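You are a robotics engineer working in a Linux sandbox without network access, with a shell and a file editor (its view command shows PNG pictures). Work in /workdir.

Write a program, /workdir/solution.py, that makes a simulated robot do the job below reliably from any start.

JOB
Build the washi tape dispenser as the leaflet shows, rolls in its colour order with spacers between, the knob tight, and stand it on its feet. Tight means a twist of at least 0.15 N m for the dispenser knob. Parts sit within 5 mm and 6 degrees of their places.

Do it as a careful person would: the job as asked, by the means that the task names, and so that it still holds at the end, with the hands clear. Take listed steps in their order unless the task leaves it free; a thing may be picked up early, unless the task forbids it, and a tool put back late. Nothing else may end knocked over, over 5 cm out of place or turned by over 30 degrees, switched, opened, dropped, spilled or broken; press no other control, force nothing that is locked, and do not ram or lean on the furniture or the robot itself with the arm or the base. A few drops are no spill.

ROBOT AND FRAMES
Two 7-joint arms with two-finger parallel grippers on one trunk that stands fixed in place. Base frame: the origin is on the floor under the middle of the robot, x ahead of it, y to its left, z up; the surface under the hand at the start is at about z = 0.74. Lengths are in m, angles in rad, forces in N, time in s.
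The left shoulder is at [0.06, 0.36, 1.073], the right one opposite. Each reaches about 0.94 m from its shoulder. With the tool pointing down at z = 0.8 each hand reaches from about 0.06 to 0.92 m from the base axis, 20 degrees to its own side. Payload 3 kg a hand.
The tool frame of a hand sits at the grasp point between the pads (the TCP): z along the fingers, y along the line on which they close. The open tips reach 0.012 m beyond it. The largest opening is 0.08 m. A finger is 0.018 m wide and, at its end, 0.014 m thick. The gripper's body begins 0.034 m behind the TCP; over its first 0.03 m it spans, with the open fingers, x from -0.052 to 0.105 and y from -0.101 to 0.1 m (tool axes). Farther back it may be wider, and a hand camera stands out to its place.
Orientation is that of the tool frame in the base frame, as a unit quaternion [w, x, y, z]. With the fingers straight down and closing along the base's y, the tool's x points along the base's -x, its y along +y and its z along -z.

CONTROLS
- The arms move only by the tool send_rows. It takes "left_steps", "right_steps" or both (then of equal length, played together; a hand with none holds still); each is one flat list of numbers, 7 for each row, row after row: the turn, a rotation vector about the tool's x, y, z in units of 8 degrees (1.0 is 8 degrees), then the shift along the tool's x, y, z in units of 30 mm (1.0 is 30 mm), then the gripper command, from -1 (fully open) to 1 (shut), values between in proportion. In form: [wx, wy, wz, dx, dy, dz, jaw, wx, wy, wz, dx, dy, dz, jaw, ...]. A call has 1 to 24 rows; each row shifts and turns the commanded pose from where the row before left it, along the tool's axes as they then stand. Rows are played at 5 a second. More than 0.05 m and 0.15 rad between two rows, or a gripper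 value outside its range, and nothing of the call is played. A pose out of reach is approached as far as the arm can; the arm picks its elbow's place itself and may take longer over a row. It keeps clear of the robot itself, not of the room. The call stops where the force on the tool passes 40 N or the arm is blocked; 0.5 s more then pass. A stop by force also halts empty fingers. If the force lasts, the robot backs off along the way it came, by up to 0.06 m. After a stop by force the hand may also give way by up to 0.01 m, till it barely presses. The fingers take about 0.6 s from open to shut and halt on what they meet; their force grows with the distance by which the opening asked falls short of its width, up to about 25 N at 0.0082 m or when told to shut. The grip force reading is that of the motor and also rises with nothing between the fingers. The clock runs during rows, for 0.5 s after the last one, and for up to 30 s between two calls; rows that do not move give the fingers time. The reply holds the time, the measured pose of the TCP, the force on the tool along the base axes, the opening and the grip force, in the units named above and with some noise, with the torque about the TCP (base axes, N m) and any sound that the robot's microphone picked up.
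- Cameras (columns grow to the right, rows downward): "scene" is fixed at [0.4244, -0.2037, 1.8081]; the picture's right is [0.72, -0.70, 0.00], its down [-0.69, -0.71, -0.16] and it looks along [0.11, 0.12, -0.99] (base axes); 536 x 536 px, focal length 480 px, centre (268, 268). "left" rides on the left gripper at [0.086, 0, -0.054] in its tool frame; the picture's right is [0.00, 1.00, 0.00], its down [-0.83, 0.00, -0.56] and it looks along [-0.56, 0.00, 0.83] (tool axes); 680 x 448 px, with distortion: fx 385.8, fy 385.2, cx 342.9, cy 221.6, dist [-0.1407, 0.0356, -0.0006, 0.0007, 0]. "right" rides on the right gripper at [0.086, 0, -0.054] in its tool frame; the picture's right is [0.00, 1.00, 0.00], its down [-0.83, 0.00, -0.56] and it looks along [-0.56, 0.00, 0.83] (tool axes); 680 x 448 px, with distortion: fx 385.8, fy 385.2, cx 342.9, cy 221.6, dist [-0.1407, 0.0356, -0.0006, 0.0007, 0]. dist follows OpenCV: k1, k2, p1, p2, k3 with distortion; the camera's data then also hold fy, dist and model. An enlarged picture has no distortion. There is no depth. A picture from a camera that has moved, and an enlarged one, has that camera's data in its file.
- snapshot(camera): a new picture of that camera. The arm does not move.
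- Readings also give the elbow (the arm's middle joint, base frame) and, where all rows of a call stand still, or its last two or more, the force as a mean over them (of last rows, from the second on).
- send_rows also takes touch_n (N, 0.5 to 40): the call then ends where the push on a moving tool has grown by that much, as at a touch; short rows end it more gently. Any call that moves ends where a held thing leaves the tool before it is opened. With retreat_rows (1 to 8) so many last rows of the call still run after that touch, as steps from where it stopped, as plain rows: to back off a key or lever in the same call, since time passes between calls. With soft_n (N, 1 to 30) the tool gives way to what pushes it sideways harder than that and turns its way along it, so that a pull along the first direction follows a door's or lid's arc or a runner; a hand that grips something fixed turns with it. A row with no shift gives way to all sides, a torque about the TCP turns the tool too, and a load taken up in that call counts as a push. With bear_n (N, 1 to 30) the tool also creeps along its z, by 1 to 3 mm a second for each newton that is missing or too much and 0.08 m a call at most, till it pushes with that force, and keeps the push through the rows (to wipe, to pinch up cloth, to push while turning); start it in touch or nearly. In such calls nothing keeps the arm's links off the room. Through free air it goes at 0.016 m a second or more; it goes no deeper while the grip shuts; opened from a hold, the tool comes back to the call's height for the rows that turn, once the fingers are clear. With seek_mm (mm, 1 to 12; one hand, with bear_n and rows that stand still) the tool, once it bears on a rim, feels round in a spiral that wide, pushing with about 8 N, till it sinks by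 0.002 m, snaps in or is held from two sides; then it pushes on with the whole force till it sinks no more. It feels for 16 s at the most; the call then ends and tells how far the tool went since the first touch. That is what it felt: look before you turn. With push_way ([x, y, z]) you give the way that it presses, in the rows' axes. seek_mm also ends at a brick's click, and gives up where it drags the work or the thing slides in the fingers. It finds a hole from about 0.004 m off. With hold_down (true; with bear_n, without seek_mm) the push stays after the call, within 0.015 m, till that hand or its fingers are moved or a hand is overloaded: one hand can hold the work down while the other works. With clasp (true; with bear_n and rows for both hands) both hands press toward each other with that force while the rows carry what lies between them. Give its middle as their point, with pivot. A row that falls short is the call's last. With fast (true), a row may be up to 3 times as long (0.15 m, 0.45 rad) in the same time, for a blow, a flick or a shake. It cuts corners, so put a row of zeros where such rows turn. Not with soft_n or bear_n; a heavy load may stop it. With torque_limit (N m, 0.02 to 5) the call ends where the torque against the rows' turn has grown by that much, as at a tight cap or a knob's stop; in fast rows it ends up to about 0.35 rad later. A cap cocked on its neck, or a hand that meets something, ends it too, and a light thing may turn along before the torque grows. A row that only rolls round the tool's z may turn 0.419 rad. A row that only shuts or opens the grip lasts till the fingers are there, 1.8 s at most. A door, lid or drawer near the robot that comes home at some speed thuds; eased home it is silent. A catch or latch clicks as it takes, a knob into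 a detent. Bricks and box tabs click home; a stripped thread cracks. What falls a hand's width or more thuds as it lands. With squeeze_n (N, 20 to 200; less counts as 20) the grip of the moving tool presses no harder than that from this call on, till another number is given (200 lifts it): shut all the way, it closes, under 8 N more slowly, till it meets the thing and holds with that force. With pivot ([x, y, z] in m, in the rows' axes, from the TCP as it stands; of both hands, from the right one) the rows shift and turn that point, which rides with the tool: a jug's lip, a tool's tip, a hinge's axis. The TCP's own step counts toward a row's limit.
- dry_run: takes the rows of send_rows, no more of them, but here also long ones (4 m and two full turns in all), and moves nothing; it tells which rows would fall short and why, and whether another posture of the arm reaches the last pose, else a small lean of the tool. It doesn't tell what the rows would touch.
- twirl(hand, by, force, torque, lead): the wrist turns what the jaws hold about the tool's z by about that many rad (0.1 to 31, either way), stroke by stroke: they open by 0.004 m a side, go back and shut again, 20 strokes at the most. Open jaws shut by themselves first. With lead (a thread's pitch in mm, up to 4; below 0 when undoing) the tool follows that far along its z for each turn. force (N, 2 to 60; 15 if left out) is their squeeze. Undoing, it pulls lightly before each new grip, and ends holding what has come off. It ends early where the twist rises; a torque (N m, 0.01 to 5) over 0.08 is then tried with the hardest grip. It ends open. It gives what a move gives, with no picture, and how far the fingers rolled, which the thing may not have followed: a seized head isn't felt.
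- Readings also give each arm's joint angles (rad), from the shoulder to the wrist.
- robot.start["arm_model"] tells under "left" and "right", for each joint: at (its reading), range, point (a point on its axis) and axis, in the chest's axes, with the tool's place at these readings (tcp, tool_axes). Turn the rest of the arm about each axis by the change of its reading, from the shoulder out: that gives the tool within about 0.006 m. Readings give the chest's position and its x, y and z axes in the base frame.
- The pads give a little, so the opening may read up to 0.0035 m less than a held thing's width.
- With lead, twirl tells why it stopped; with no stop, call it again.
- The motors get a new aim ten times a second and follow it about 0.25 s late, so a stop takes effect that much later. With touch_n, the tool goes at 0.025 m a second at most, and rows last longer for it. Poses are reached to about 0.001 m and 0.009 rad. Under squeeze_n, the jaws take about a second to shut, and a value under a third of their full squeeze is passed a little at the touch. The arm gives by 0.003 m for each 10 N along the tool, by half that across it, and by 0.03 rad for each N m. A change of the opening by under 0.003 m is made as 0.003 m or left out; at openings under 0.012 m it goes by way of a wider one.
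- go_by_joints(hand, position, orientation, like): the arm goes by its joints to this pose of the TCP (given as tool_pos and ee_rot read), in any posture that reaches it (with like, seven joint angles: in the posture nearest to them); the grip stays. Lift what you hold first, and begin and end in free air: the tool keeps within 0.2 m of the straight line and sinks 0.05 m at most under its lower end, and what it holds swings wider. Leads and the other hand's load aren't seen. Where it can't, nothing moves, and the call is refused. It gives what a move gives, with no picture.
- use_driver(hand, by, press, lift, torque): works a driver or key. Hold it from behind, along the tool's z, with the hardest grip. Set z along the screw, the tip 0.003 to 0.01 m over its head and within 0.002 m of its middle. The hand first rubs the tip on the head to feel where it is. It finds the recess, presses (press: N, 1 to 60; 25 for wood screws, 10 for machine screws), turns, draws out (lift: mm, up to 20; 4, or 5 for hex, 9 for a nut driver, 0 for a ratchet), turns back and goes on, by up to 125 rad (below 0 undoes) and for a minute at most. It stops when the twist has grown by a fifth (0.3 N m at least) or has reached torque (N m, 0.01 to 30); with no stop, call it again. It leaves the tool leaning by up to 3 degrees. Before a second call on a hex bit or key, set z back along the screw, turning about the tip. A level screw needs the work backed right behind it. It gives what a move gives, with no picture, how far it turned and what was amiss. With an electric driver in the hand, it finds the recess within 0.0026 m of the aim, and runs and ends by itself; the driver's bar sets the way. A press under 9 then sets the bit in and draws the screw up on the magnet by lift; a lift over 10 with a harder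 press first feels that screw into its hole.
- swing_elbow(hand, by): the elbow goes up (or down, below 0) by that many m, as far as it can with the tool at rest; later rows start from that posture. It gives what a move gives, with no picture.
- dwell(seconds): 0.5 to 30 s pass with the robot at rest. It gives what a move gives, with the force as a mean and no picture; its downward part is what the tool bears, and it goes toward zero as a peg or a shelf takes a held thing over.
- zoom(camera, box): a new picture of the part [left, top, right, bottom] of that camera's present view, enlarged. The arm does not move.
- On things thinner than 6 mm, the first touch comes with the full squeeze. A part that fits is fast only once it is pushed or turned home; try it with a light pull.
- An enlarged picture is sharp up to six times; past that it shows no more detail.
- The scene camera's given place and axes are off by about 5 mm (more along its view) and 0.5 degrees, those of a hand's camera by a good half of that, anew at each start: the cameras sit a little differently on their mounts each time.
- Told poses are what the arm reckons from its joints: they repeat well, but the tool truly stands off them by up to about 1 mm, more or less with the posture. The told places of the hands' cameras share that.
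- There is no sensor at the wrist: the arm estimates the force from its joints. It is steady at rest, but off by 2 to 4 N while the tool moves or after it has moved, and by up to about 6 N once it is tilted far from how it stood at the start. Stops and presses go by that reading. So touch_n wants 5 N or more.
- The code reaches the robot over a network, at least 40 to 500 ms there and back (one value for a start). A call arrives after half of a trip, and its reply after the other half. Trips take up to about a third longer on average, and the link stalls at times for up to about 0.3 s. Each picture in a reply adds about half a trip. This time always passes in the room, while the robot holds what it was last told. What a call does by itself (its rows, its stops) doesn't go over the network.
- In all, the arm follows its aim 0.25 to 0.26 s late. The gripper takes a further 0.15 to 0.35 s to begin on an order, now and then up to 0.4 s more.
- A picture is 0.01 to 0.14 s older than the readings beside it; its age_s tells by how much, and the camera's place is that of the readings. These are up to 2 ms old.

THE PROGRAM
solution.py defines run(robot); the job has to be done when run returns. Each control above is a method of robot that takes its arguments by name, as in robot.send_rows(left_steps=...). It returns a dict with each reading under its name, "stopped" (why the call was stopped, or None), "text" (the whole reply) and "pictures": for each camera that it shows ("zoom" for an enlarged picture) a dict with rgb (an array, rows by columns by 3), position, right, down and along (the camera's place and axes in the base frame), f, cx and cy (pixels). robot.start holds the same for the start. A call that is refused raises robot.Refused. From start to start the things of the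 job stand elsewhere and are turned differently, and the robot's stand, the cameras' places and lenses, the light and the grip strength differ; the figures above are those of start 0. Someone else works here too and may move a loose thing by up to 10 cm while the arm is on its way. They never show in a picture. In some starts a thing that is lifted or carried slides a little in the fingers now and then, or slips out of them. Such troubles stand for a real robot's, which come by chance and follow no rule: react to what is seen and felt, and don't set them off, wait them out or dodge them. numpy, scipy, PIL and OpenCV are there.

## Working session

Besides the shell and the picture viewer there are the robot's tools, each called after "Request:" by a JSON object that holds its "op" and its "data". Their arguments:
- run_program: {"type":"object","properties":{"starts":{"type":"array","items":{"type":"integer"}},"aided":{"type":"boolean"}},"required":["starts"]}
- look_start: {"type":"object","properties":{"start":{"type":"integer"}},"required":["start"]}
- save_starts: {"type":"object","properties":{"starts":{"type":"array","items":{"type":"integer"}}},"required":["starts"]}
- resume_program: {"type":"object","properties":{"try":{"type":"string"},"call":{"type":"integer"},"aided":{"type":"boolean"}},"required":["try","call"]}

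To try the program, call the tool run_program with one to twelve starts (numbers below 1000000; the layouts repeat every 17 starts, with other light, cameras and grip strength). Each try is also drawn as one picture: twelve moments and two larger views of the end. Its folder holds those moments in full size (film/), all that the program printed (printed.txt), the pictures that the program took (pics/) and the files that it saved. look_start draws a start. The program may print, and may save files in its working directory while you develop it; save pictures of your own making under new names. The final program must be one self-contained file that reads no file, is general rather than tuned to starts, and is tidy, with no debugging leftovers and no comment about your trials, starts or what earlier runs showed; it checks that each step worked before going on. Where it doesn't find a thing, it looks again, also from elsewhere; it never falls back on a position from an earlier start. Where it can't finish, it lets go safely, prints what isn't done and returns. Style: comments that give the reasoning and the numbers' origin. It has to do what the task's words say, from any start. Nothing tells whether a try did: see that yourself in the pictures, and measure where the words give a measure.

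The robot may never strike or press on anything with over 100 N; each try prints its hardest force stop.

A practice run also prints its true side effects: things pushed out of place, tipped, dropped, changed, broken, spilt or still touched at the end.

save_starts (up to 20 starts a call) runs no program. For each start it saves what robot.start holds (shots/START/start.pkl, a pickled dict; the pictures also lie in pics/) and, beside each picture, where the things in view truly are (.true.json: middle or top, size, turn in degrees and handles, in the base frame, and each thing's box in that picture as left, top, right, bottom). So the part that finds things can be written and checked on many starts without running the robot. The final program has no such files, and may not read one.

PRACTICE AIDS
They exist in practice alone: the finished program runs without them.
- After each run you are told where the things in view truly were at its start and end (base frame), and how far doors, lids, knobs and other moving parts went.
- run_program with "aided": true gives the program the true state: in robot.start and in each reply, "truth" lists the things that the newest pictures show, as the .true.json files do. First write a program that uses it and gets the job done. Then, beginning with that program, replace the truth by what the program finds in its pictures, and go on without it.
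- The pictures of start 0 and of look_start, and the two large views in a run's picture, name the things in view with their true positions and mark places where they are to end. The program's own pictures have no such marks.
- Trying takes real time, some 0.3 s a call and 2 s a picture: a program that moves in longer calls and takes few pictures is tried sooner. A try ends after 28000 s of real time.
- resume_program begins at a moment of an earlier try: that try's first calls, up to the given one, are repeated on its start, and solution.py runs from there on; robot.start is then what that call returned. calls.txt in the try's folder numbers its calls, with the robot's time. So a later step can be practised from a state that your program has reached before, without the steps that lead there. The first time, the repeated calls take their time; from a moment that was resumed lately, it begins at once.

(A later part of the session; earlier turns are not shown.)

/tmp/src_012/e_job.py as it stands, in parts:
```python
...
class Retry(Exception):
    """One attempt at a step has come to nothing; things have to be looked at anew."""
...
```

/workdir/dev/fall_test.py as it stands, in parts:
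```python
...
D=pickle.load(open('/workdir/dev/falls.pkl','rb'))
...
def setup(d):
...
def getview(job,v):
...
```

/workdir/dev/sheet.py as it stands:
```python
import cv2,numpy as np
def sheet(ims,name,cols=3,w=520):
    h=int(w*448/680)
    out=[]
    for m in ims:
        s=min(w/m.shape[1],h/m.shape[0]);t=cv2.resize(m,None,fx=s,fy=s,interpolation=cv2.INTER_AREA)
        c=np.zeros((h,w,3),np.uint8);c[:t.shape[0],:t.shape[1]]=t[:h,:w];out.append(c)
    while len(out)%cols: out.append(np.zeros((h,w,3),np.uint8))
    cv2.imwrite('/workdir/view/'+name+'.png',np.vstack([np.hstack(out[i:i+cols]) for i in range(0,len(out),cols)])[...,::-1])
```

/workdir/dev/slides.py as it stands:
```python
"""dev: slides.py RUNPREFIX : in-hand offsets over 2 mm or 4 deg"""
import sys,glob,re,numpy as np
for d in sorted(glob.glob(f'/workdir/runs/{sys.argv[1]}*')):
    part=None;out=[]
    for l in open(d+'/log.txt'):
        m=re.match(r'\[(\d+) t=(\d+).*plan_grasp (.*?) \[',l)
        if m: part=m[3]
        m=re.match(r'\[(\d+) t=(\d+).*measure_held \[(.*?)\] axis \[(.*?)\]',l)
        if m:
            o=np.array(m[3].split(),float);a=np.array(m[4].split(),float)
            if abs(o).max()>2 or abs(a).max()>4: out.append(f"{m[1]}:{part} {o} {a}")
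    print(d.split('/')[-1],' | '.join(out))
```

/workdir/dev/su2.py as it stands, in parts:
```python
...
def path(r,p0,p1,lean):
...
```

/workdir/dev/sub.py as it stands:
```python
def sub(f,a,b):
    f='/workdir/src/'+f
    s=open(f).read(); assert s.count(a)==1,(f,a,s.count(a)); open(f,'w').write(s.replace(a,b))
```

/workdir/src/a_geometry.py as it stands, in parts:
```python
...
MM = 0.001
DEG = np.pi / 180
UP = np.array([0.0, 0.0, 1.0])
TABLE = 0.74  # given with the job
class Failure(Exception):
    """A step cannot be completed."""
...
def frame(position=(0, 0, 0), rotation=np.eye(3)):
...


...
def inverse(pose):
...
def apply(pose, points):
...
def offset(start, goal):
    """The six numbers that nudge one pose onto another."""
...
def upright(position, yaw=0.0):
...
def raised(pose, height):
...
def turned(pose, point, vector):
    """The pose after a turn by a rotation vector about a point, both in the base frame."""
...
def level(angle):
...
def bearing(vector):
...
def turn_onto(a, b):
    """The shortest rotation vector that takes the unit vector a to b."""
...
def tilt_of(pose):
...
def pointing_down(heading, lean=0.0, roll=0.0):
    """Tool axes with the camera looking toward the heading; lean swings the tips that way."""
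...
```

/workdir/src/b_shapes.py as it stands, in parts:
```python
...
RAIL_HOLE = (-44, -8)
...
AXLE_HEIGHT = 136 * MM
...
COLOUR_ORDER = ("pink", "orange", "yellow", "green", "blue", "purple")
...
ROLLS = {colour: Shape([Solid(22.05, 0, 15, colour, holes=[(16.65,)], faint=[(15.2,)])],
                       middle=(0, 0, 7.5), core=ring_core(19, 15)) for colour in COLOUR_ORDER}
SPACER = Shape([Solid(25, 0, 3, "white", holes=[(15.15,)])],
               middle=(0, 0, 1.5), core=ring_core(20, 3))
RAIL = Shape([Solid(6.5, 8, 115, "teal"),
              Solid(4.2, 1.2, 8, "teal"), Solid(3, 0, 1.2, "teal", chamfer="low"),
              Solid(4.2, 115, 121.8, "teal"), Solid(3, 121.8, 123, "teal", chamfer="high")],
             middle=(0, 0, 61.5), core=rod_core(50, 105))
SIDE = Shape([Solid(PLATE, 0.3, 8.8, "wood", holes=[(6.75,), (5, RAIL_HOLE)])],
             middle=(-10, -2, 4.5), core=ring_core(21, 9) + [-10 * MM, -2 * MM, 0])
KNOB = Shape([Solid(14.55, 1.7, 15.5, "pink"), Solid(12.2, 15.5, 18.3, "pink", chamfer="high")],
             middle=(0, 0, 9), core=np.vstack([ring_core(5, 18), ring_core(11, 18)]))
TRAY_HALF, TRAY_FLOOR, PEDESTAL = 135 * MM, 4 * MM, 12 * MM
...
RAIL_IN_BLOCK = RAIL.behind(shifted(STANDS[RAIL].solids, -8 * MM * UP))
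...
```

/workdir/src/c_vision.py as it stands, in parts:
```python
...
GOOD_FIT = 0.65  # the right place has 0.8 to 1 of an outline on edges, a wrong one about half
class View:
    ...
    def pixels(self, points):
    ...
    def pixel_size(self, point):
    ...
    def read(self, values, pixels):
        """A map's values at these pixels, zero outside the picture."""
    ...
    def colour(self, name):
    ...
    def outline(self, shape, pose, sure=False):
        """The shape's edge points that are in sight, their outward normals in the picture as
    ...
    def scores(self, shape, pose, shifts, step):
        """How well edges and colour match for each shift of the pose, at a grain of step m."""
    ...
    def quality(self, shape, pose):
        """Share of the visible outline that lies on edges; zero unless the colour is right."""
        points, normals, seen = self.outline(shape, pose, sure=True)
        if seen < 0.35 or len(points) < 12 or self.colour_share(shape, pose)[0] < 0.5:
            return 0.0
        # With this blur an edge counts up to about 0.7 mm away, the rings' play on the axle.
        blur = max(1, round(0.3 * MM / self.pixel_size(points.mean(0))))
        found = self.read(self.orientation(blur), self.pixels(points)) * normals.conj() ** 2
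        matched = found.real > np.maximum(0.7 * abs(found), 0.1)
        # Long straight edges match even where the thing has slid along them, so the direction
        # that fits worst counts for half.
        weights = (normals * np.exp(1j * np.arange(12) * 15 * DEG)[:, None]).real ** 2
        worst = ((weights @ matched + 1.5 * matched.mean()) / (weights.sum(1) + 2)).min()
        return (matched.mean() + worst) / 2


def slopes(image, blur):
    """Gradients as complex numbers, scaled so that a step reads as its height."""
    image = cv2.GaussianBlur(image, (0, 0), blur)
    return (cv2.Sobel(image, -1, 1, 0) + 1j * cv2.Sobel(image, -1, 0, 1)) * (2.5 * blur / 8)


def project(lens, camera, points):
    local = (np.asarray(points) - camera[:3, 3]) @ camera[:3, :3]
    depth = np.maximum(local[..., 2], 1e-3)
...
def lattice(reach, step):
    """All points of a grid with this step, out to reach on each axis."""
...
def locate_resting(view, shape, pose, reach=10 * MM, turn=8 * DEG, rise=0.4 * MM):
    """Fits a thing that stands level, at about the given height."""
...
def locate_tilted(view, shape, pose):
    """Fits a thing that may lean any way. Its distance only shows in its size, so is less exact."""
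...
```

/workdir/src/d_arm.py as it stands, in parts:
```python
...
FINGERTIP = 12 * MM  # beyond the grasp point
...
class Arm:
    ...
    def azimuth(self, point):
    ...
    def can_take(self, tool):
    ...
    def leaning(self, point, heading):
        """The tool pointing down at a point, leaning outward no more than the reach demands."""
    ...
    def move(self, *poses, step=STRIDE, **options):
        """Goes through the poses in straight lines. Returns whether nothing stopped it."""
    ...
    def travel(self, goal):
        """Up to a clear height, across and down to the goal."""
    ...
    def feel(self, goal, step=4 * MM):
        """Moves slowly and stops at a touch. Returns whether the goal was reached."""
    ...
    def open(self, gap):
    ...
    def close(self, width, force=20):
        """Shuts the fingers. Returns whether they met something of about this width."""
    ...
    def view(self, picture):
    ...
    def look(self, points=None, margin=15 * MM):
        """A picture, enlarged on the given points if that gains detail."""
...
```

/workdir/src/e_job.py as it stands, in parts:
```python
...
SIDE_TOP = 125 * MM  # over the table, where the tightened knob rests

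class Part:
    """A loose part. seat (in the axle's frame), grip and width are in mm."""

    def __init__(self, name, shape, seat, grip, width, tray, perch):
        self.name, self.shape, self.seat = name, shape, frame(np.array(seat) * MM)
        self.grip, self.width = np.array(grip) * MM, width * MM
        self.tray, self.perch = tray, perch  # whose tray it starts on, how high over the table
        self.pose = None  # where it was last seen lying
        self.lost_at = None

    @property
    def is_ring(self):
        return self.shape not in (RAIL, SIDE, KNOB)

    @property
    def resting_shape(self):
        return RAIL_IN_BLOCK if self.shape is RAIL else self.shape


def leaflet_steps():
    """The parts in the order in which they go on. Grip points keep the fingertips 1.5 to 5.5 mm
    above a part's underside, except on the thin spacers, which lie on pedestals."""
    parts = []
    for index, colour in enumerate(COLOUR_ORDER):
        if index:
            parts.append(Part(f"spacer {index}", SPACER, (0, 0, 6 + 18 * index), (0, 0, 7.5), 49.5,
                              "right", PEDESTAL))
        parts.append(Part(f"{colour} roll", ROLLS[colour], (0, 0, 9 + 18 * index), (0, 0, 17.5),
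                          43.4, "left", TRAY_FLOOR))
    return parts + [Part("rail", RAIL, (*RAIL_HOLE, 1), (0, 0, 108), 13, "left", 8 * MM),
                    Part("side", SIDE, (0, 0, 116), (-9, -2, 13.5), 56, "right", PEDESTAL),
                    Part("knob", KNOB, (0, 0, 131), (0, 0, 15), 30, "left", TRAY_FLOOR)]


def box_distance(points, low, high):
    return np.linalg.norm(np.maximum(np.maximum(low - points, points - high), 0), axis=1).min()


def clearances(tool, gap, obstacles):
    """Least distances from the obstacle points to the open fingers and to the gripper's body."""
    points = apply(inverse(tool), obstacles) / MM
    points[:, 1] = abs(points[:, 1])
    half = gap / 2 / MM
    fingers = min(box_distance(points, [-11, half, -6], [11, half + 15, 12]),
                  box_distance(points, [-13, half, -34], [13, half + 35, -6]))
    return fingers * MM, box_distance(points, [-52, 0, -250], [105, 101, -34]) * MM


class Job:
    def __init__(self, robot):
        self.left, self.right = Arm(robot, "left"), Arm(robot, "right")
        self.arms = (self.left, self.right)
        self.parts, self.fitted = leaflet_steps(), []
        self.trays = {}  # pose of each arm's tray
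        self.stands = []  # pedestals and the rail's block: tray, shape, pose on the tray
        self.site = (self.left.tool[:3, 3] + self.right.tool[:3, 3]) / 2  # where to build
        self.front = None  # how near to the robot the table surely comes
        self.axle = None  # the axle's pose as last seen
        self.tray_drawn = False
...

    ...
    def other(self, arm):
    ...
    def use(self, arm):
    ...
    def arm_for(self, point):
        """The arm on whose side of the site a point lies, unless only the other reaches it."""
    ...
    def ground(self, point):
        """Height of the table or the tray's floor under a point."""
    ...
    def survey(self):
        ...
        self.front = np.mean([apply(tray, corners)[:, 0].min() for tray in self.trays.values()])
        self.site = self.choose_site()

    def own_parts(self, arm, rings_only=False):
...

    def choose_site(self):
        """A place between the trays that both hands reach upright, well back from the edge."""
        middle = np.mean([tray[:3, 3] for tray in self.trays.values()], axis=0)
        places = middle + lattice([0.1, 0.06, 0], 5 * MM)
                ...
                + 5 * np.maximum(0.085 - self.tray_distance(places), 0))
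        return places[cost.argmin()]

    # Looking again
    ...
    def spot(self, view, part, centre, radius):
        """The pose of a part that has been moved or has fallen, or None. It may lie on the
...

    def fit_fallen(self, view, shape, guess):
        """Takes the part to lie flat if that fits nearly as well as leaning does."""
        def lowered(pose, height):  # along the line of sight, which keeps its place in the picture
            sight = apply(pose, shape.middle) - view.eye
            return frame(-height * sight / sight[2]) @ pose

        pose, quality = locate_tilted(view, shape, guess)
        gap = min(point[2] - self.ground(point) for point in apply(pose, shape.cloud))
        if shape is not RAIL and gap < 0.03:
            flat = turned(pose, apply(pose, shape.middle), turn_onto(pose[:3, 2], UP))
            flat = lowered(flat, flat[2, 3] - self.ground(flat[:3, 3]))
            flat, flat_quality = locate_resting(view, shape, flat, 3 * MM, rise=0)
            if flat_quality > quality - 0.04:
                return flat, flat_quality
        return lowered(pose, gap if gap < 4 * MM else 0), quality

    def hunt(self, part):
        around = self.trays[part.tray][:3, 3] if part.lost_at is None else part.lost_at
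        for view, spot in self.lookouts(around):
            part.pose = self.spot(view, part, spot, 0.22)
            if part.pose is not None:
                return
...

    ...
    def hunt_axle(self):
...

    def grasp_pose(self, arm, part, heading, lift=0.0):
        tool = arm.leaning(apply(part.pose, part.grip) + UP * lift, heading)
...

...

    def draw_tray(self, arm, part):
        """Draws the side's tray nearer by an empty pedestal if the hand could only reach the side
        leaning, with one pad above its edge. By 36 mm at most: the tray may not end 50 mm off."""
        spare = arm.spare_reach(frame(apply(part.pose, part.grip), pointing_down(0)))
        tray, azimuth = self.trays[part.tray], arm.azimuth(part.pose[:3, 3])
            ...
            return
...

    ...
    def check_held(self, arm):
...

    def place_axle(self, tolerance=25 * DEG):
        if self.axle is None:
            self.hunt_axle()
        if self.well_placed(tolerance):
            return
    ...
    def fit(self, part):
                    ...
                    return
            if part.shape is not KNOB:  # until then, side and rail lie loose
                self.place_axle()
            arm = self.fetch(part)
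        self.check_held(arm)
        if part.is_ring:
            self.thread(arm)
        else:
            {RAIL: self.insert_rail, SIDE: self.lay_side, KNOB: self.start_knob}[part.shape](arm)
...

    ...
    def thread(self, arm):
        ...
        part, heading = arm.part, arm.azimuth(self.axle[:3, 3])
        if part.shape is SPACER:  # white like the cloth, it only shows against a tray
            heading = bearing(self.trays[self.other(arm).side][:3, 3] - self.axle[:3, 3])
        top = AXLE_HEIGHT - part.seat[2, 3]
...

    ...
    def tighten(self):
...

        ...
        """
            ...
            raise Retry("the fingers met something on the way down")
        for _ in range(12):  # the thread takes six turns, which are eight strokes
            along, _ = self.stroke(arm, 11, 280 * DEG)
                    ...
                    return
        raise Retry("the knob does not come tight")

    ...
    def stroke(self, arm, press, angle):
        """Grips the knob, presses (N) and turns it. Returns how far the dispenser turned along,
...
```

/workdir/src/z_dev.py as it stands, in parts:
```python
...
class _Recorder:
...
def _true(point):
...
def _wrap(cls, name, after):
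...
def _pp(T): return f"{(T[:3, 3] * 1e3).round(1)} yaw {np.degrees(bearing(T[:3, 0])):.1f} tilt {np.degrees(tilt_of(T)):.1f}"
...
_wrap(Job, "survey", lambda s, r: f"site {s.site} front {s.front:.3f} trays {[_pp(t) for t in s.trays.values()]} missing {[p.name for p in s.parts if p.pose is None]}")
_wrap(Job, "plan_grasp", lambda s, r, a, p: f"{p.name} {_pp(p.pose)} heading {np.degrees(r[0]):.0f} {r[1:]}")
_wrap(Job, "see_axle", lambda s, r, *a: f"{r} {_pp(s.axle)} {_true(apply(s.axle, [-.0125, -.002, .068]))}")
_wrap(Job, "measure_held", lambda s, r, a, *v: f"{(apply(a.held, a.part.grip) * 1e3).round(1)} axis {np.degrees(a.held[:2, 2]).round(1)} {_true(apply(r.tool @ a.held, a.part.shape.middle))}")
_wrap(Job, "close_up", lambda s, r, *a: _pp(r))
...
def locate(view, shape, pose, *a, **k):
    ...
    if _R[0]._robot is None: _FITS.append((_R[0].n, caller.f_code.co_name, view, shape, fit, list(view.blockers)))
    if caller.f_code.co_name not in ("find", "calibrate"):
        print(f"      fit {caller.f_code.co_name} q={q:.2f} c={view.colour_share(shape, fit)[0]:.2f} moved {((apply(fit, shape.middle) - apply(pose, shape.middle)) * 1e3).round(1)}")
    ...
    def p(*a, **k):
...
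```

View /workdir/view/rep.png

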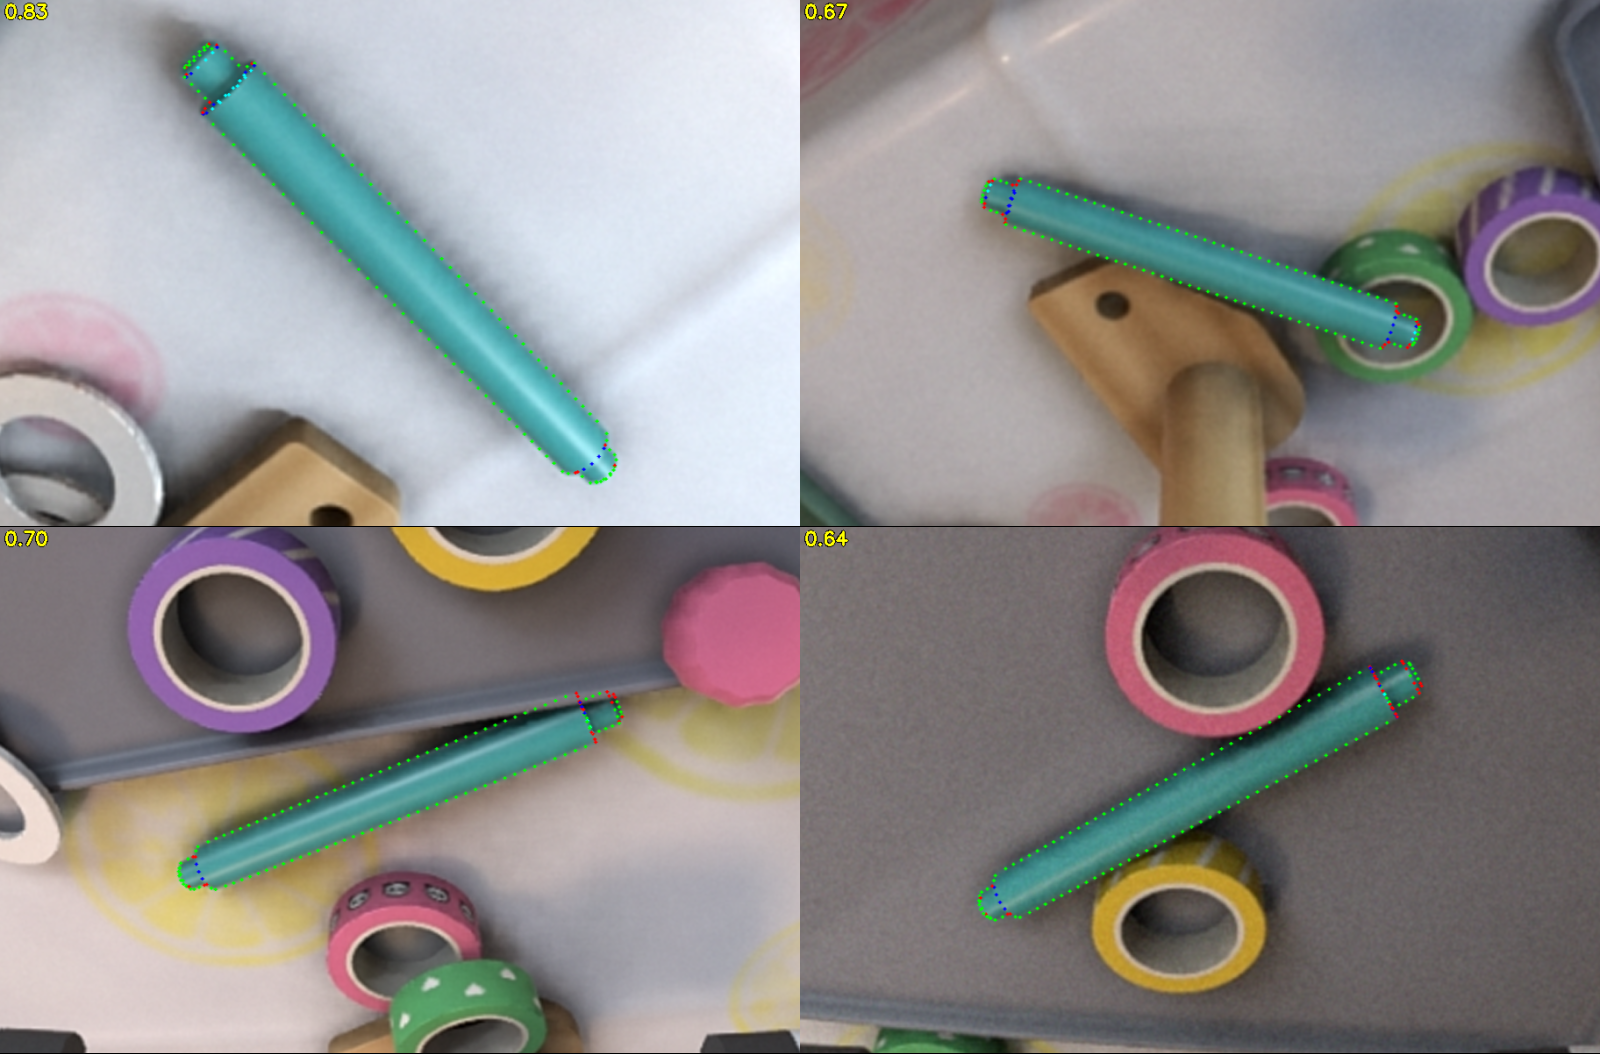

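```bash
cd /workdir && for p in 012 013 014 015 016; do python dev/slides.py $p 2>/dev/null | cut -c1-260; done; grep -l "left the tool" runs/*/log.txt runs/*/printed.txt 2>/dev/null
```

```text
012_start2 229:side [-0.3  0.1 -2.2] [-0.2 -0.2] | 255:side [-2.7 -0.2 -0.6] [ 0.7 -0.6] | 270:side [-0.1  0.  -2.3] [0.2 0. ]
012_start3 59:spacer 1 [ 1.7 -0.  -2.1] [-0.3  0.1] | 107:spacer 1 [-0.7  0.1 -2.4] [-0.3  0.4] | 120:spacer 1 [-2.1  0.1 -1.5] [-0.5  0.1]
013_start1 52:rail [-4.7  0.1  5.2] [-2.1 -0. ] | 54:rail [-12.   -0.6   8.9] [-5.2 -0.2] | 56:rail [-6.8 -0.4  6.3] [-2.9 -0.2]
013_start2 
013_start4 46:rail [-2.3  0.7  3.1] [-0.5  0.3]
013_start6 
014_start0 
014_start1 210:side [ 4.8 -0.6  2.7] [ 0.5 -0.2] | 214:side [ 4.8 -0.5  2.7] [ 0.6 -0.1]
014_start10 
014_start11 75:spacer 1 [-0.4  0.6  4.5] [-0.2 -0.2] | 102:spacer 2 [-0.4  0.7  5.9] [-0.5  0. ] | 116:spacer 2 [0.1 0.7 5.1] [-0.6 -0. ] | 129:spacer 2 [0.6 0.6 4.5] [-0.7 -0.3]
014_start12 199:rail [ 1.6  0.2 -2.5] [-0.1  0.2] | 202:rail [ 2.1  0.2 -2.9] [0.  0.1]
014_start13 212:side [-3.4 -0.9  4.1] [ 0.3 -0.6] | 216:side [-3.4 -0.9  4.1] [ 0.4 -0.5]
014_start14 52:pink roll [-0.4  0.3  2.3] [-0.4 -0.3] | 105:yellow roll [-0.1  0.3  8.9] [-1.1 -0.1] | 131:green roll [-0.7  0.3  2.7] [-0.3 -0. ] | 157:blue roll [-0.2  0.3  2.5] [-0.5  0. ] | 184:purple roll [-0.4  0.3  2.1] [-0.4 -0.2] | 201:rail [ 0.5  0.4
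014_start16 
014_start3 
014_start7 147:spacer 4 [0.8 0.9 6.9] [-0.2 -0.3] | 221:side [4.7 0.8 2.2] [ 0.5 -0.4] | 225:side [8.1 0.9 3.8] [2.2 0.3] | 227:side [8.1 1.  3.7] [2.2 0.3]
014_start8 
014_start9 61:spacer 1 [ 0.6 -0.1  3.1] [-0.4 -0.3] | 87:spacer 2 [-0.2 -0.2  3. ] [-0.1 -0.3] | 113:spacer 3 [-0.  -0.1  2.8] [-0.6 -0.4] | 139:spacer 4 [ 0.7 -0.1  2.5] [-0.6 -0.4] | 165:spacer 5 [ 0.4 -0.2  4.5] [ 0.4 -0.4] | 178:spacer 5 [-0.4 -0.1  3.2] [
015_start5 
015_start9 
016_start1 52:pink roll [0.4 0.3 4.9] [-0.3 -0.1]
016_start11 219:side [3.  0.2 2.7] [-0.2 -0.1] | 223:side [3.  0.3 2.7] [-0.1 -0.1]
016_start12 
016_start15 
016_start16 
016_start17 
016_start2 
016_start4 
016_start5 259:knob [0.5 0.2 0.2] [-7.1 -0.5] | 262:knob [-0.1  0.3  0.4] [-6.8 -0.2]
016_start6 
016_start7 
016_start9 
runs/014_start7/log.txt
runs/015_start9/log.txt
```

```bash
cd /workdir && grep -n -B6 -A6 "left the tool" runs/014_start7/log.txt | cut -c1-220 | head -40; grep -n -B5 -A3 "left the tool" runs/015_start9/log.txt | cut -c1-260; cat dev/su.py | head -60
```

```text
215-[320 t=498 w=1496] close left True 0.0294 F 1.3
216-      fit see_axle q=0.68 c=0.70 moved [ 0.1 -0.6 -0.1]
217-[325 t=504 w=1539] see_axle True [677.2  -7.5 740. ] yaw -5.5 tilt 0.0 true dispenser axle d=[-0.5  4.7  0. ] yaw -79.0 tilt 0
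218-      fit see_axle q=0.76 c=0.80 moved [-0.1 -0.3 -0.1]
219-[327 t=506 w=1544] see_axle True [677.   -7.9 740. ] yaw -5.5 tilt 0.0 true dispenser axle d=[-0.6  4.3 -0. ] yaw -79.0 tilt 0
220-[330 t=515 w=1569] close left True 0.0287 F 3.4
221:   ! 331 ['stopped in row 24 (left hand): the held thing left the tool; the commanded pose is now the measured one']
222-      fit is_standing q=0.46 c=0.64 moved [ 9.7 23.  -3.1]
223-      fit is_standing q=0.00 c=0.54 moved [10.7 22.8  1.7]
224-      fit is_standing q=0.51 c=0.65 moved [ 7.3 22.6 -0.3]
225-[341 t=537 w=1720] is_standing False
226-Stopped: the axle was not found standing. Not done: stand the dispenser on its feet.
227-end wall 13:32:40
12-[50 t=86 w=136] close left True 0.0124 F 0.5
13-      fit measure_held q=0.92 c=1.00 moved [ 1.3  0.3 -1. ]
14-[52 t=90 w=145] measure_held [-1.8  0.5 -0. ] axis [-0.6  0.2] true tape rail d=[ 2.1  1.2 -2.5] yaw -88.0 tilt 1
15-      fit see_axle q=0.95 c=1.00 moved [-0.1 -0.5 -0.7]
16-[52 t=90 w=146] see_axle True [679.4   4.  740. ] yaw -4.8 tilt 0.0 true dispenser axle d=[0.8 0.  0. ] yaw -95.0 tilt 0
17:   ! 53 ['heard: thud', 'stopped in row 9 (left hand): the held thing left the tool; the commanded pose is now the measured one']
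18-Trying again to fit the rail: the rail met something on the way down.
19-Trying again to fit the rail: the part has slipped out of the fingers.
20-      fit is_seated q=0.00 c=0.00 moved [ 3.2 -2.9 -4.5]
from base import *
s=pickle.load(open('/workdir/shots/0/start.pkl','rb'))
ch=Chain(s['arm_model']['right'],np.array(s['chest position']))
az=np.radians(28)
def path(r,phi,lean,flip):
    ax=np.array([.06+r*np.cos(az),-.36+r*np.sin(az),.74]);d=az+np.radians(phi);t=np.array([np.cos(d),np.sin(d),0]);piv=ax+.03*t
    R=down(d,np.radians(lean))@(rot([0,0,np.pi]) if flip else np.eye(3));G=pose(R,ax+[0,0,.137])
    out=[]
    for a in np.radians(np.arange(0,91,15)):
        Q=rot(np.cross(UP,t)*a);out.append(pose(Q,piv-Q@piv)@G)
    return out
for flip in (0,):
  for lean in (45,60,72):
    for r in (.58,.66,.74):
        row=[]
        for phi in (-120,-105,-90,-75,-60,-45,45,60,75,90,105,120):
            Ts=path(r,phi,lean,flip);q=ch.q0.copy();yaw=28+phi+180*flip;yaw=(yaw+120)%360-120
            for f in(.25,.5,.75): q,_=ik(ch,pose(down(np.radians(yaw*f))@(rot([0,0,0])),Ts[0][:3,3]),q,8)
            m=9
            for T in Ts:
                q,e=ik(ch,T,q,25);m=min(m,(q-ch.lim[:,0]).min(),(ch.lim[:,1]-q).min(),q[3]-.48) if e<.001 else -1
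                if m<0:break
            row.append(m)
        print(flip,lean,r,np.round(row,2))
```

```bash
cd /workdir && cat > dev/fall_dbg2.py <<'E'
import sys
args=sys.argv[1:]; sys.argv=['x','0',args[1]]
__name__='dbg'
exec(open('/workdir/dev/fall_test.py').read())
def go(i):
    d=D[i]; job,part=setup(d); true=np.array(d['true']['centre']); view=getview(job,d['views'][int(args[1])])
    centre=apply(view.camera,[0,0,(view.eye[2]-TABLE)/-view.camera[2,2]])
    out=[]; ff=job.fit_fallen
    def f(view,shape,g):
        pose,q=ff(view,shape,g); m=apply(pose,shape.middle)
        s=view.scores(shape,pose,np.zeros((1,3)),2*MM)[0]
        out.append(f"({np.linalg.norm(m-true)*1e3:.0f}mm q{q:.2f} s{s:.2f})"); return pose,min(q,.9)
    job.fit_fallen=f; job.spot(view,part,centre,0.2)
    return f"{i} {d['name']} t{d['true']['tilt']} "+' '.join(out[:7])
import multiprocessing as mp, types
sys.modules['dbg']=types.SimpleNamespace(go=go)
idx=[i for i,d in enumerate(D) if eval(args[0],dict(i=i,name=d['name'],t=d['true']['tilt']))]
with mp.Pool(2) as P:
    for l in P.imap(go,idx): print(l,flush=True)
E
timeout 560 python dev/fall_dbg2.py "name=='rail'" 0
```

```text
7 rail t22 (10mm q0.95 s1.57) (59mm q0.80 s1.33) (38mm q0.64 s1.24) (13mm q0.58 s1.19) (12mm q0.94 s1.51) (114mm q0.62 s0.99) (117mm q0.70 s1.01)
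16 rail t90 (4mm q0.80 s0.97) (72mm q0.70 s1.01) (57mm q0.68 s0.78) (22mm q0.63 s0.99) (33mm q0.38 s0.76) (43mm q0.29 s0.66) (28mm q0.31 s0.73)
23 rail t100 (1mm q0.73 s1.14) (19mm q0.56 s0.96) (32mm q0.30 s0.66) (55mm q0.29 s0.48)
32 rail t90 (1mm q0.67 s1.07) (15mm q0.66 s0.95) (36mm q0.41 s0.74) (53mm q0.35 s0.61) (27mm q0.39 s0.79)
40 rail t98 (6mm q0.69 s1.14) (4mm q0.71 s1.06) (10mm q0.51 s1.36) (48mm q0.32 s0.64) (25mm q0.41 s0.77) (38mm q0.34 s0.63)
47 rail t21 (6mm q0.88 s1.35) (7mm q0.86 s1.36) (18mm q0.80 s1.15) (53mm q0.49 s0.98) (96mm q0.60 s1.02) (74mm q0.55 s0.96) (126mm q0.55 s0.93)
55 rail t90 (88mm q0.67 s0.80) (88mm q0.64 s0.77) (65mm q0.46 s0.73) (1mm q0.93 s1.22)
63 rail t17 (10mm q0.75 s1.23) (17mm q0.47 s1.01) (48mm q0.48 s1.09) (51mm q0.50 s1.08) (23mm q0.63 s1.34) (43mm q0.44 s1.05) (171mm q0.52 s0.89)
72 rail t90 (3mm q0.62 s1.05) (22mm q0.63 s0.91) (55mm q0.42 s0.52) (25mm q0.63 s0.90) (73mm q0.45 s0.56) (37mm q0.30 s0.73)
78 rail t96 (1mm q0.75 s1.12) (31mm q0.51 s0.89) (68mm q0.60 s0.93) (50mm q0.53 s0.70) (40mm q0.45 s0.83) (50mm q0.36 s0.69) (15mm q0.43 s0.91)
```

```bash
cd /workdir && python - <<'E'
import sys; sys.path.insert(0,'dev')
from sub import sub
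sub('c_vision.py','''        return (matched.mean() + worst) / 2

''','''        return (matched.mean() + worst) / 2

    def colour_fit(self, shape, pose):
        """Share of the visible outline at which the shape's colour ends, to within 2 mm."""
        points, normals, _ = self.outline(shape, pose, sure=True)
        step = np.column_stack([normals.real, normals.imag]) * 2 * MM / self.pixel_size(pose[:3, 3])
        inner, outer = (self.read(self.colour(shape.colour), self.pixels(points) + side * step)
                        for side in (-1, 1))
        return np.sum(inner > outer) / max(len(points), 40)

''')
sub('e_job.py','''        if shape is not RAIL and gap < 0.03:
''','''        if shape is RAIL:  # its ends are too small for their edges to tell a wrong fit
            quality = view.colour_fit(shape, pose)
        elif gap < 0.03:
''')
E
sed -i 's/ s{s:.2f})/)/' dev/fall_dbg2.py; timeout 280 python dev/fall_dbg2.py "name=='rail'" 0;  timeout 280 python dev/fall_dbg2.py "name=='rail'" -1
```

```text
7 rail t22 (10mm q1.00) (59mm q0.73) (38mm q0.78) (13mm q0.83) (12mm q1.00) (114mm q0.51) (117mm q0.52)
16 rail t90 (4mm q0.94) (72mm q0.72) (57mm q0.71) (22mm q0.86) (33mm q0.53) (43mm q0.46) (28mm q0.48)
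23 rail t100 (1mm q0.93) (19mm q0.52) (32mm q0.46) (55mm q0.38)
32 rail t90 (1mm q0.94) (15mm q0.90) (36mm q0.63) (53mm q0.32) (27mm q0.51)
40 rail t98 (6mm q0.93) (4mm q0.82) (10mm q0.82) (48mm q0.43) (25mm q0.57) (38mm q0.55)
47 rail t21 (6mm q0.99) (7mm q0.98) (18mm q0.77) (53mm q0.72) (96mm q0.56) (74mm q0.56) (126mm q0.60)
55 rail t90 (88mm q0.56) (88mm q0.58) (65mm q0.65) (1mm q1.00)
63 rail t17 (10mm q0.94) (17mm q0.78) (48mm q0.76) (51mm q0.68) (23mm q0.86) (43mm q0.66) (171mm q0.41)
72 rail t90 (3mm q0.93) (22mm q0.83) (55mm q0.75) (25mm q0.88) (73mm q0.44) (37mm q0.57)
78 rail t96 (1mm q0.95) (31mm q0.61) (68mm q0.70) (50mm q0.70) (40mm q0.62) (50mm q0.46) (15mm q0.58)
7 rail t22 (6mm q0.99) (44mm q0.64) (6mm q0.98) (35mm q0.45) (100mm q0.35) (71mm q0.38) (95mm q0.42)
16 rail t90 (13mm q0.79) (14mm q0.82) (35mm q0.52) (52mm q0.37)
23 rail t100 (1mm q0.98) (22mm q0.85) (26mm q0.85) (14mm q0.59) (46mm q0.46)
32 rail t90 (1mm q0.86) (14mm q0.77) (16mm q0.81) (31mm q0.53) (41mm q0.45)
40 rail t98 (2mm q1.00) (75mm q0.59) (5mm q0.85) (62mm q0.40) (11mm q0.86)
47 rail t21 (4mm q0.97) (5mm q1.00) (19mm q0.67) (52mm q0.56) (112mm q0.46) (112mm q0.40) (140mm q0.45)
55 rail t90 (2mm q0.97) (17mm q0.87) (79mm q0.60) (22mm q0.83) (41mm q0.49)
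63 rail t17 (4mm q1.00) (20mm q0.69) (53mm q0.51) (84mm q0.54) (85mm q0.53) (121mm q0.41) (119mm q0.37)
72 rail t90 (2mm q0.91) (15mm q0.87) (31mm q0.77) (51mm q0.42) (42mm q0.42) (6mm q0.80)
78 rail t96 (1mm q0.95) (31mm q0.61) (68mm q0.70) (50mm q0.70) (40mm q0.62) (50mm q0.46) (15mm q0.58)
```

```bash
cd /workdir && cp -r src keep/src_018 && python - <<'E'
import sys,re; sys.path.insert(0,'dev')
from sub import sub
f='e_job.py'
s=open('src/'+f).read()
def between(a,b):
    s=open('src/'+f).read(); i=s.index(a); return s[i:s.index(b,i)]

sub(f,between('class Part:','def box_distance'),'''class Part:
    """A loose part. In mm: its seat in the axle's frame, its width between the pads, and how far
    the grasp point is held above the line on which the pads meet it."""

    def __init__(self, name, shape, seat, width, above, tray, perch):
        self.name, self.shape, self.seat = name, shape, frame(np.array(seat) * MM)
        self.width, self.above = width * MM, above * MM
        self.tray, self.perch = tray, perch  # whose tray it starts on, how high over the table
        self.pose = None  # where it was last seen lying
        self.lost_at = None  # where it was last missed, once it has left its perch

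    @property
    def is_ring(self):
        return self.shape not in (RAIL, SIDE, KNOB)

    @property
    def resting_shape(self):
        return RAIL_IN_BLOCK if self.shape is RAIL else self.shape

    @property
    def middle(self):
        return apply(self.pose, self.shape.middle)

    @property
    def leans(self):
        return 8 * DEG < tilt_of(self.pose) < 60 * DEG

    @property
    def lies(self):
        return tilt_of(self.pose) >= 60 * DEG

    @property
    def contact(self):
        """Its own point that comes between the pads. A standing rail is taken near its top."""
        return UP * 108 * MM if self.shape is RAIL and not self.lies else self.shape.middle

    def turn_over(self):
        """The rail's ends are alike, so either may count as its top."""
        self.pose = turned(self.pose, self.middle, self.pose[:3, 0] * np.pi)


def leaflet_steps():
    """The parts in the order in which they go on. The fingertips reach to 1.5 to 3 mm above a
    part's underside, and past that of the thin spacers, which lie on pedestals. The first roll is
    held 3 mm higher up, so that it can be brought farther down the axle."""
    parts = []
    for index, colour in enumerate(COLOUR_ORDER):
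        if index:
            parts.append(Part(f"spacer {index}", SPACER, (0, 0, 6 + 18 * index), 49.5, 5,
                              "right", PEDESTAL))
        parts.append(Part(f"{colour} roll", ROLLS[colour], (0, 0, 9 + 18 * index), 43.4,
                          7 if index else 10, "left", TRAY_FLOOR))
    return parts + [Part("rail", RAIL, (*RAIL_HOLE, 1), 13, 0, "left", 8 * MM),
                    Part("side", SIDE, (0, 0, 116), 56, 9, "right", PEDESTAL),
                    Part("knob", KNOB, (0, 0, 131), 30, 6, "left", TRAY_FLOOR)]


''')

sub(f,'''    return fingers * MM, box_distance(points, [-52, 0, -250], [105, 101, -34]) * MM
''','''    palm = apply(tool, (lattice([78.5, 101, 0], 200) + [26.5, 0, -34]) * MM)
    body = box_distance(points, [-52, 0, -250], [105, 101, -34]) * MM
    return fingers * MM, min(body, palm[:, 2].min() - TABLE - TRAY_FLOOR)
''')

sub(f,'''        self.site = (self.left.tool[:3, 3] + self.right.tool[:3, 3]) / 2  # where to build
''','''        self.site = (self.left.tool[:3, 3] + self.right.tool[:3, 3]) / 2  # where to build
        self.best_site = None  # the site as long as no part has fallen near it
''')
sub(f,'''        self.site = self.choose_site()
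''','''        self.site = self.best_site = self.choose_site()
''')
sub(f,'''    def choose_site(self):
        """A place between the trays that both hands reach upright, well back from the edge."""
''','''    def choose_site(self, avoid=None):
        """A place between the trays that both hands reach upright, well back from the edge and,
        if a part is given, far enough from that to let a hand down beside the axle."""
''')
sub(f,'''        return places[cost.argmin()]
''','''        if avoid is not None:
            room = 0.135 if avoid.shape in (RAIL, SIDE) else 0.1  # these leave no choice of heading
            apart, shift = (np.linalg.norm((places - point)[:, :2], axis=1)
                            for point in (avoid.middle, self.axle[:3, 3]))
            cost += 3 * np.maximum(room - apart, 0) + 0.4 * shift + 5 * np.maximum(reach - 0.77, 0)
        return places[cost.argmin()]
''')

sub(f,between('    def fit_fallen','    def hunt(self'),'''    def fit_fallen(self, view, shape, guess):
        """Takes the part to lie flat if that fits nearly as well as leaning does."""
        def lowered(pose, height):  # along the line of sight, which keeps its place in the picture
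            sight = apply(pose, shape.middle) - view.eye
            return frame(-height * sight / sight[2]) @ pose

        pose, _ = locate_tilted(view, shape, guess)
        middle, axis = apply(pose, shape.middle), pose[:3, 2]
        judge, flat_axis, flat_height = view.quality, UP, shape.middle[2]
        if shape is RAIL:  # its ends are too small for their edges to tell a wrong fit
            judge, flat_axis, flat_height = view.colour_fit, level(bearing(axis)), 6.5 * MM
        gap = min(point[2] - self.ground(point) for point in apply(pose, shape.cloud))
        if gap < 0.03 and axis @ flat_axis > 0.7:
            flat = turned(pose, middle, turn_onto(axis, flat_axis))
            flat = lowered(flat, middle[2] - self.ground(middle) - flat_height)
            flat, _ = locate_resting(view, shape, flat, 3 * MM, rise=0)
            if judge(shape, flat) > judge(shape, pose) - 0.04:
                return flat, judge(shape, flat)
        return lowered(pose, gap if gap < 4 * MM else 0), judge(shape, pose)

''')

sub(f,between('    def grasp_pose','    def draw_tray'),'''    def grasp_pose(self, arm, part, turn, lift, share):
        """The tool pose for a turn against the part's own direction, an extra height, and the
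        share of the part's tilt that the hand follows."""
        contact = apply(part.pose, part.contact)
        way = arm.azimuth(contact)
        if part.shape is SIDE or part.leans or part.lies:
            way = bearing(part.pose[:3, 0 if part.shape is SIDE else 2])
        tool = arm.leaning(contact + UP * (part.above + lift), way + turn)
        tool = turned(tool, contact, share * turn_onto(UP, part.pose[:3, 2]))
        # On bare ground the fingertips stay 1 mm clear of it.
        corners = apply(tool, lattice([9 * MM, part.width / 2 + 0.02, 0], 1) + UP * FINGERTIP)
        return raised(tool, max(0, self.ground(tool[:3, 3]) + MM - corners[:, 2].min()))

    def plan_grasp(self, arm, part):
        """The opening, and the turn, lift and share for grasp_pose, that leave the hand most room.
        Costs are lengths (m) of room that they are worth."""
        turns = [(turn, abs(turn) * MM) for turn in np.arange(-110, 111, 10) * DEG]
        if part.shape is SIDE:  # only its foot and the edge opposite are parallel
            turns = [(0, 0), (np.pi, 4 * MM)]
        elif part.leans or part.lies:  # the pads close along the line about which it has tipped
            turns = [(turn * DEG, 0) for turn in (-20, 0, 20, 160, 180, 200)]
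        lifts = (0, 5 * MM) if part.shape.solids[0].high > 10 * MM else (0,)
        shares = (1, 0.5, 0) if part.leans else (0,)
        obstacles, options = self.obstacles(but=part), []
        for (turn, cost), lift, share in itertools.product(turns, lifts, shares):
            tool = self.grasp_pose(arm, part, turn, lift, share)
            swing, sideways, _ = part.pose[:3, 2] @ tool[:3, :3]
            cost += 0.5 * lift + 0.05 * abs(sideways)
            if part.leans:
                # What is left of the tilt, the hand has to make up for at the axle. It is worse
                # where it turns a ring's face from the camera, or the palm onto the axle's stud.
                cost += 0.04 * abs(swing) + 0.02 * swing * (1 if part.shape is RAIL else -1)
            for gap in part.width + np.array([16, 8]) * MM if arm.can_take(tool) else ():
                fingers, body = clearances(tool, gap, obstacles)
                room = 2 * min(fingers, 3 * MM) + 0.7 * min(body, 15 * MM) + 0.2 * gap
                room -= 0.03 * (fingers == 0) + 0.06 * (body < 2 * MM)
                options.append((room - cost, gap, turn, lift, share))
        if not options:
            raise Failure(f"the {part.name} is out of reach")
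        return max(options)[1:]

    def fetch(self, part):
        """Picks the part up and returns the arm that holds it."""
        for _ in range(6):
            if part.pose is None:
                self.hunt(part)
            self.make_room(part)
            arm = self.arm_for(part.middle)
            if part.shape is SIDE:
                self.draw_tray(arm, part)
            arm.gap, *plan = self.plan_grasp(arm, part)
            expected = self.grasp_pose(arm, part, *plan)
            arm.travel(raised(expected, 0.06))
            if self.look_again(arm.look(), part):
                grasp = self.grasp_pose(arm, part, *plan)
                shift, turn = np.linalg.norm(offset(expected, grasp).reshape(2, 3), axis=1)
                if shift < 12 * MM and turn < 15 * DEG:
                    self.take(arm, part, grasp)
                    return arm
        raise Retry("the part does not stay where it is seen")

    def make_room(self, part):
        """Has the axle stand ready for a part, and moves it away from one that has fallen."""
        turn = np.pi if part.shape is KNOB else 25 * DEG
        if part.lost_at is None:
            self.place_axle(turn)
        elif part.middle[2] < TABLE + 0.06:  # a higher one may hang on the axle
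            self.place_axle(turn, avoid=part)

    def look_again(self, view, part):
        """Measures a part from close above. Returns whether it is still there or near by."""
        middle, axis = part.middle, part.pose[:3, 2]
        if part.lost_at is None:
            part.pose, quality = locate_resting(view, part.resting_shape, part.pose, 12 * MM,
                                                rise=MM)
            if quality > GOOD_FIT:
                return True
        part.pose, part.lost_at = self.spot(view, part, middle, 0.12), middle
        if part.pose is not None and part.lies and part.pose[:3, 2] @ axis < 0:
            part.turn_over()
        return part.pose is not None

    def take(self, arm, part, grasp):
        """Brings the open fingers down over the part and shuts them."""
        top = apply(part.pose, part.shape.cloud)[:, 2].max()
        arm.move(raised(grasp, top + FINGERTIP + 6 * MM - grasp[2, 3]))
        if not arm.feel(grasp, 5 * MM):
            raise Retry("the fingers met something on the way down")
        if not arm.close(part.width):
            raise Retry("the fingers missed the part")
        arm.part, arm.held = part, inverse(arm.tool) @ part.pose
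        arm.held[1, 3] -= apply(arm.held, part.contact)[1]  # the fingers have centred it
        if part.shape is RAIL and part.leans:  # it has to leave its block lengthwise
            arm.move(frame(0.025 * part.pose[:3, 2]) @ arm.aim, step=0.01)

    def hand_over(self, giver):
        """Turns a rail upright that was picked up lying, and returns the other arm, which takes
        it by the top. The giver's camera hangs 0.11 m under its fingers and has to clear the axle.
        """
        part, taker = giver.part, self.other(self.use(giver))
        place = self.site + UP * (AXLE_HEIGHT + 0.13)
        heading = giver.azimuth(place) - 75 * DEG * giver.outward
        giver.travel(frame(place, pointing_down(heading)))
        giver.move(frame(place, pointing_down(heading, 90 * DEG)))
        self.check_held(giver)
        part.pose = giver.tool @ giver.held
        if part.pose[2, 2] < 0:
            part.turn_over()
        taker.gap = part.width + 0.02
        taker.travel(taker.leaning(apply(part.pose, part.contact) + UP * 0.06, heading + np.pi))
        part.pose, quality = self.fit_fallen(taker.look(), RAIL, part.pose)
        if quality < GOOD_FIT:
            raise Retry("the rail cannot be made out in the other hand")
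        self.take(taker, part, taker.leaning(apply(part.pose, part.contact), heading + np.pi))
        giver.open(part.width + 0.02)
        giver.move(giver.aim @ frame([0, 0, -0.08]))
        # Should it have to be put down again, there is room beside the axle.
        part.pose = upright(self.site + [0, 0.075 * taker.outward, 0])
        return self.use(taker)

''')
sub(f,'frame(apply(part.pose, part.grip), pointing_down(0))','frame(part.middle + UP * part.above, pointing_down(0))')
sub(f,'''    def place_axle(self, tolerance=25 * DEG):
        if self.axle is None:
            self.hunt_axle()
''','''    def place_axle(self, tolerance=25 * DEG, avoid=None):
        if self.axle is None:
            self.hunt_axle()
        self.site = self.best_site if avoid is None else self.choose_site(avoid)
''')
sub(f,'''            if part.shape is not KNOB:  # until then, side and rail lie loose
                self.place_axle()
            arm = self.fetch(part)
        self.check_held(arm)
''','''            arm = self.fetch(part)
        self.check_held(arm)
        if abs(arm.held[2, 2]) < 0.5:
            arm = self.hand_over(arm)
''')
sub(f,between('        for _ in range(12):  # the thread','        raise Retry("the knob does not come'),'''        home = False
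        for _ in range(14):  # the thread takes six turns, which are eight strokes
            along, press = self.stroke(arm, *((20, 30 * DEG) if home else (11, 280 * DEG)))
            if home and along > 6 * DEG and press >= 14:
                self.fitted[-1].seat = frame(UP * SIDE_TOP)
                return
            # In a long stroke the dispenser creeps by up to 15 deg while the knob still runs.
            home = along > (6 if home else 30) * DEG
''')
sub(f,'''        if part.shape is SPACER:  # white like the cloth, it only shows against a tray
''','''        # A spacer, white like the cloth, only shows against a tray. A hand that has to lean with
        # its camera up does not reach as far, unless it faces across the table too.
        if part.shape is SPACER or arm.held[0, 2] > 0.1:
''')
sub('z_dev.py','apply(a.held, a.part.grip)','(apply(a.held, a.part.shape.middle + UP * .0465 * (a.part.shape is RAIL)) - UP * a.part.above)')
sub('z_dev.py','''f"{p.name} {_pp(p.pose)} heading {np.degrees(r[0]):.0f} {r[1:]}")''','''f"{p.name} {_pp(p.pose)} {a.side} gap {r[0]:.4f} turn {np.degrees(r[1]):.0f} {r[2:]} clear {np.array(clearances(s.grasp_pose(a, p, *r[1:]), r[0], s.obstacles(p))) * 1e3}")
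_wrap(Job, "spot", lambda s, r, v, p, *a: "None" if r is None else f"{p.name} {_pp(r)} {_true(apply(r, p.shape.middle))}")
_wrap(Job, "choose_site", lambda s, r, *a: f"{r}")
_wrap(Job, "hand_over", lambda s, r, *a: f"{r.side}")''')
sub('z_dev.py','''("find", "calibrate")''','''("find", "calibrate", "locate_tilted", "fit_fallen")''')
E
./mk.sh; timeout 500 python dev/fall_test.py "name=='rail'" -1
```

```text
1889 solution.py
7 0 rail z820 t22 err [ 1.  -5.1 -4.3] tilt 19 q 0.86 7s   <<<<<
16 1 rail z747 t90 err [-0.3  0.7 -0.5] tilt 90 q 0.76 3s 
23 10 rail z755 t100 err [ 0.1  0.3 -0.4] tilt 81 q 0.67 2s 
32 2 rail z747 t90 err [-7.6  2.1  8.1] tilt 81 q 0.48 11s   <<<<<
40 3 rail z754 t98 err [ 0.8  1.4 -0.2] tilt 82 q 0.86 3s 
47 4 rail z819 t21 err [ 0.6 -3.  -3. ] tilt 20 q 0.85 2s 
55 6 rail z746 t90 err [-1.1 -1.1  0.5] tilt 90 q 0.84 3s 
63 7 rail z819 t17 err [ 1.5 -2.3 -2.5] tilt 17 q 0.93 2s 
72 8 rail z751 t90 err [ 0.1 -0.6 -0.5] tilt 90 q 0.65 13s 
78 9 rail z752 t96 err [ 3.1 -0.2 -5.5] tilt 90 q 0.64 14s   <<<<<
```

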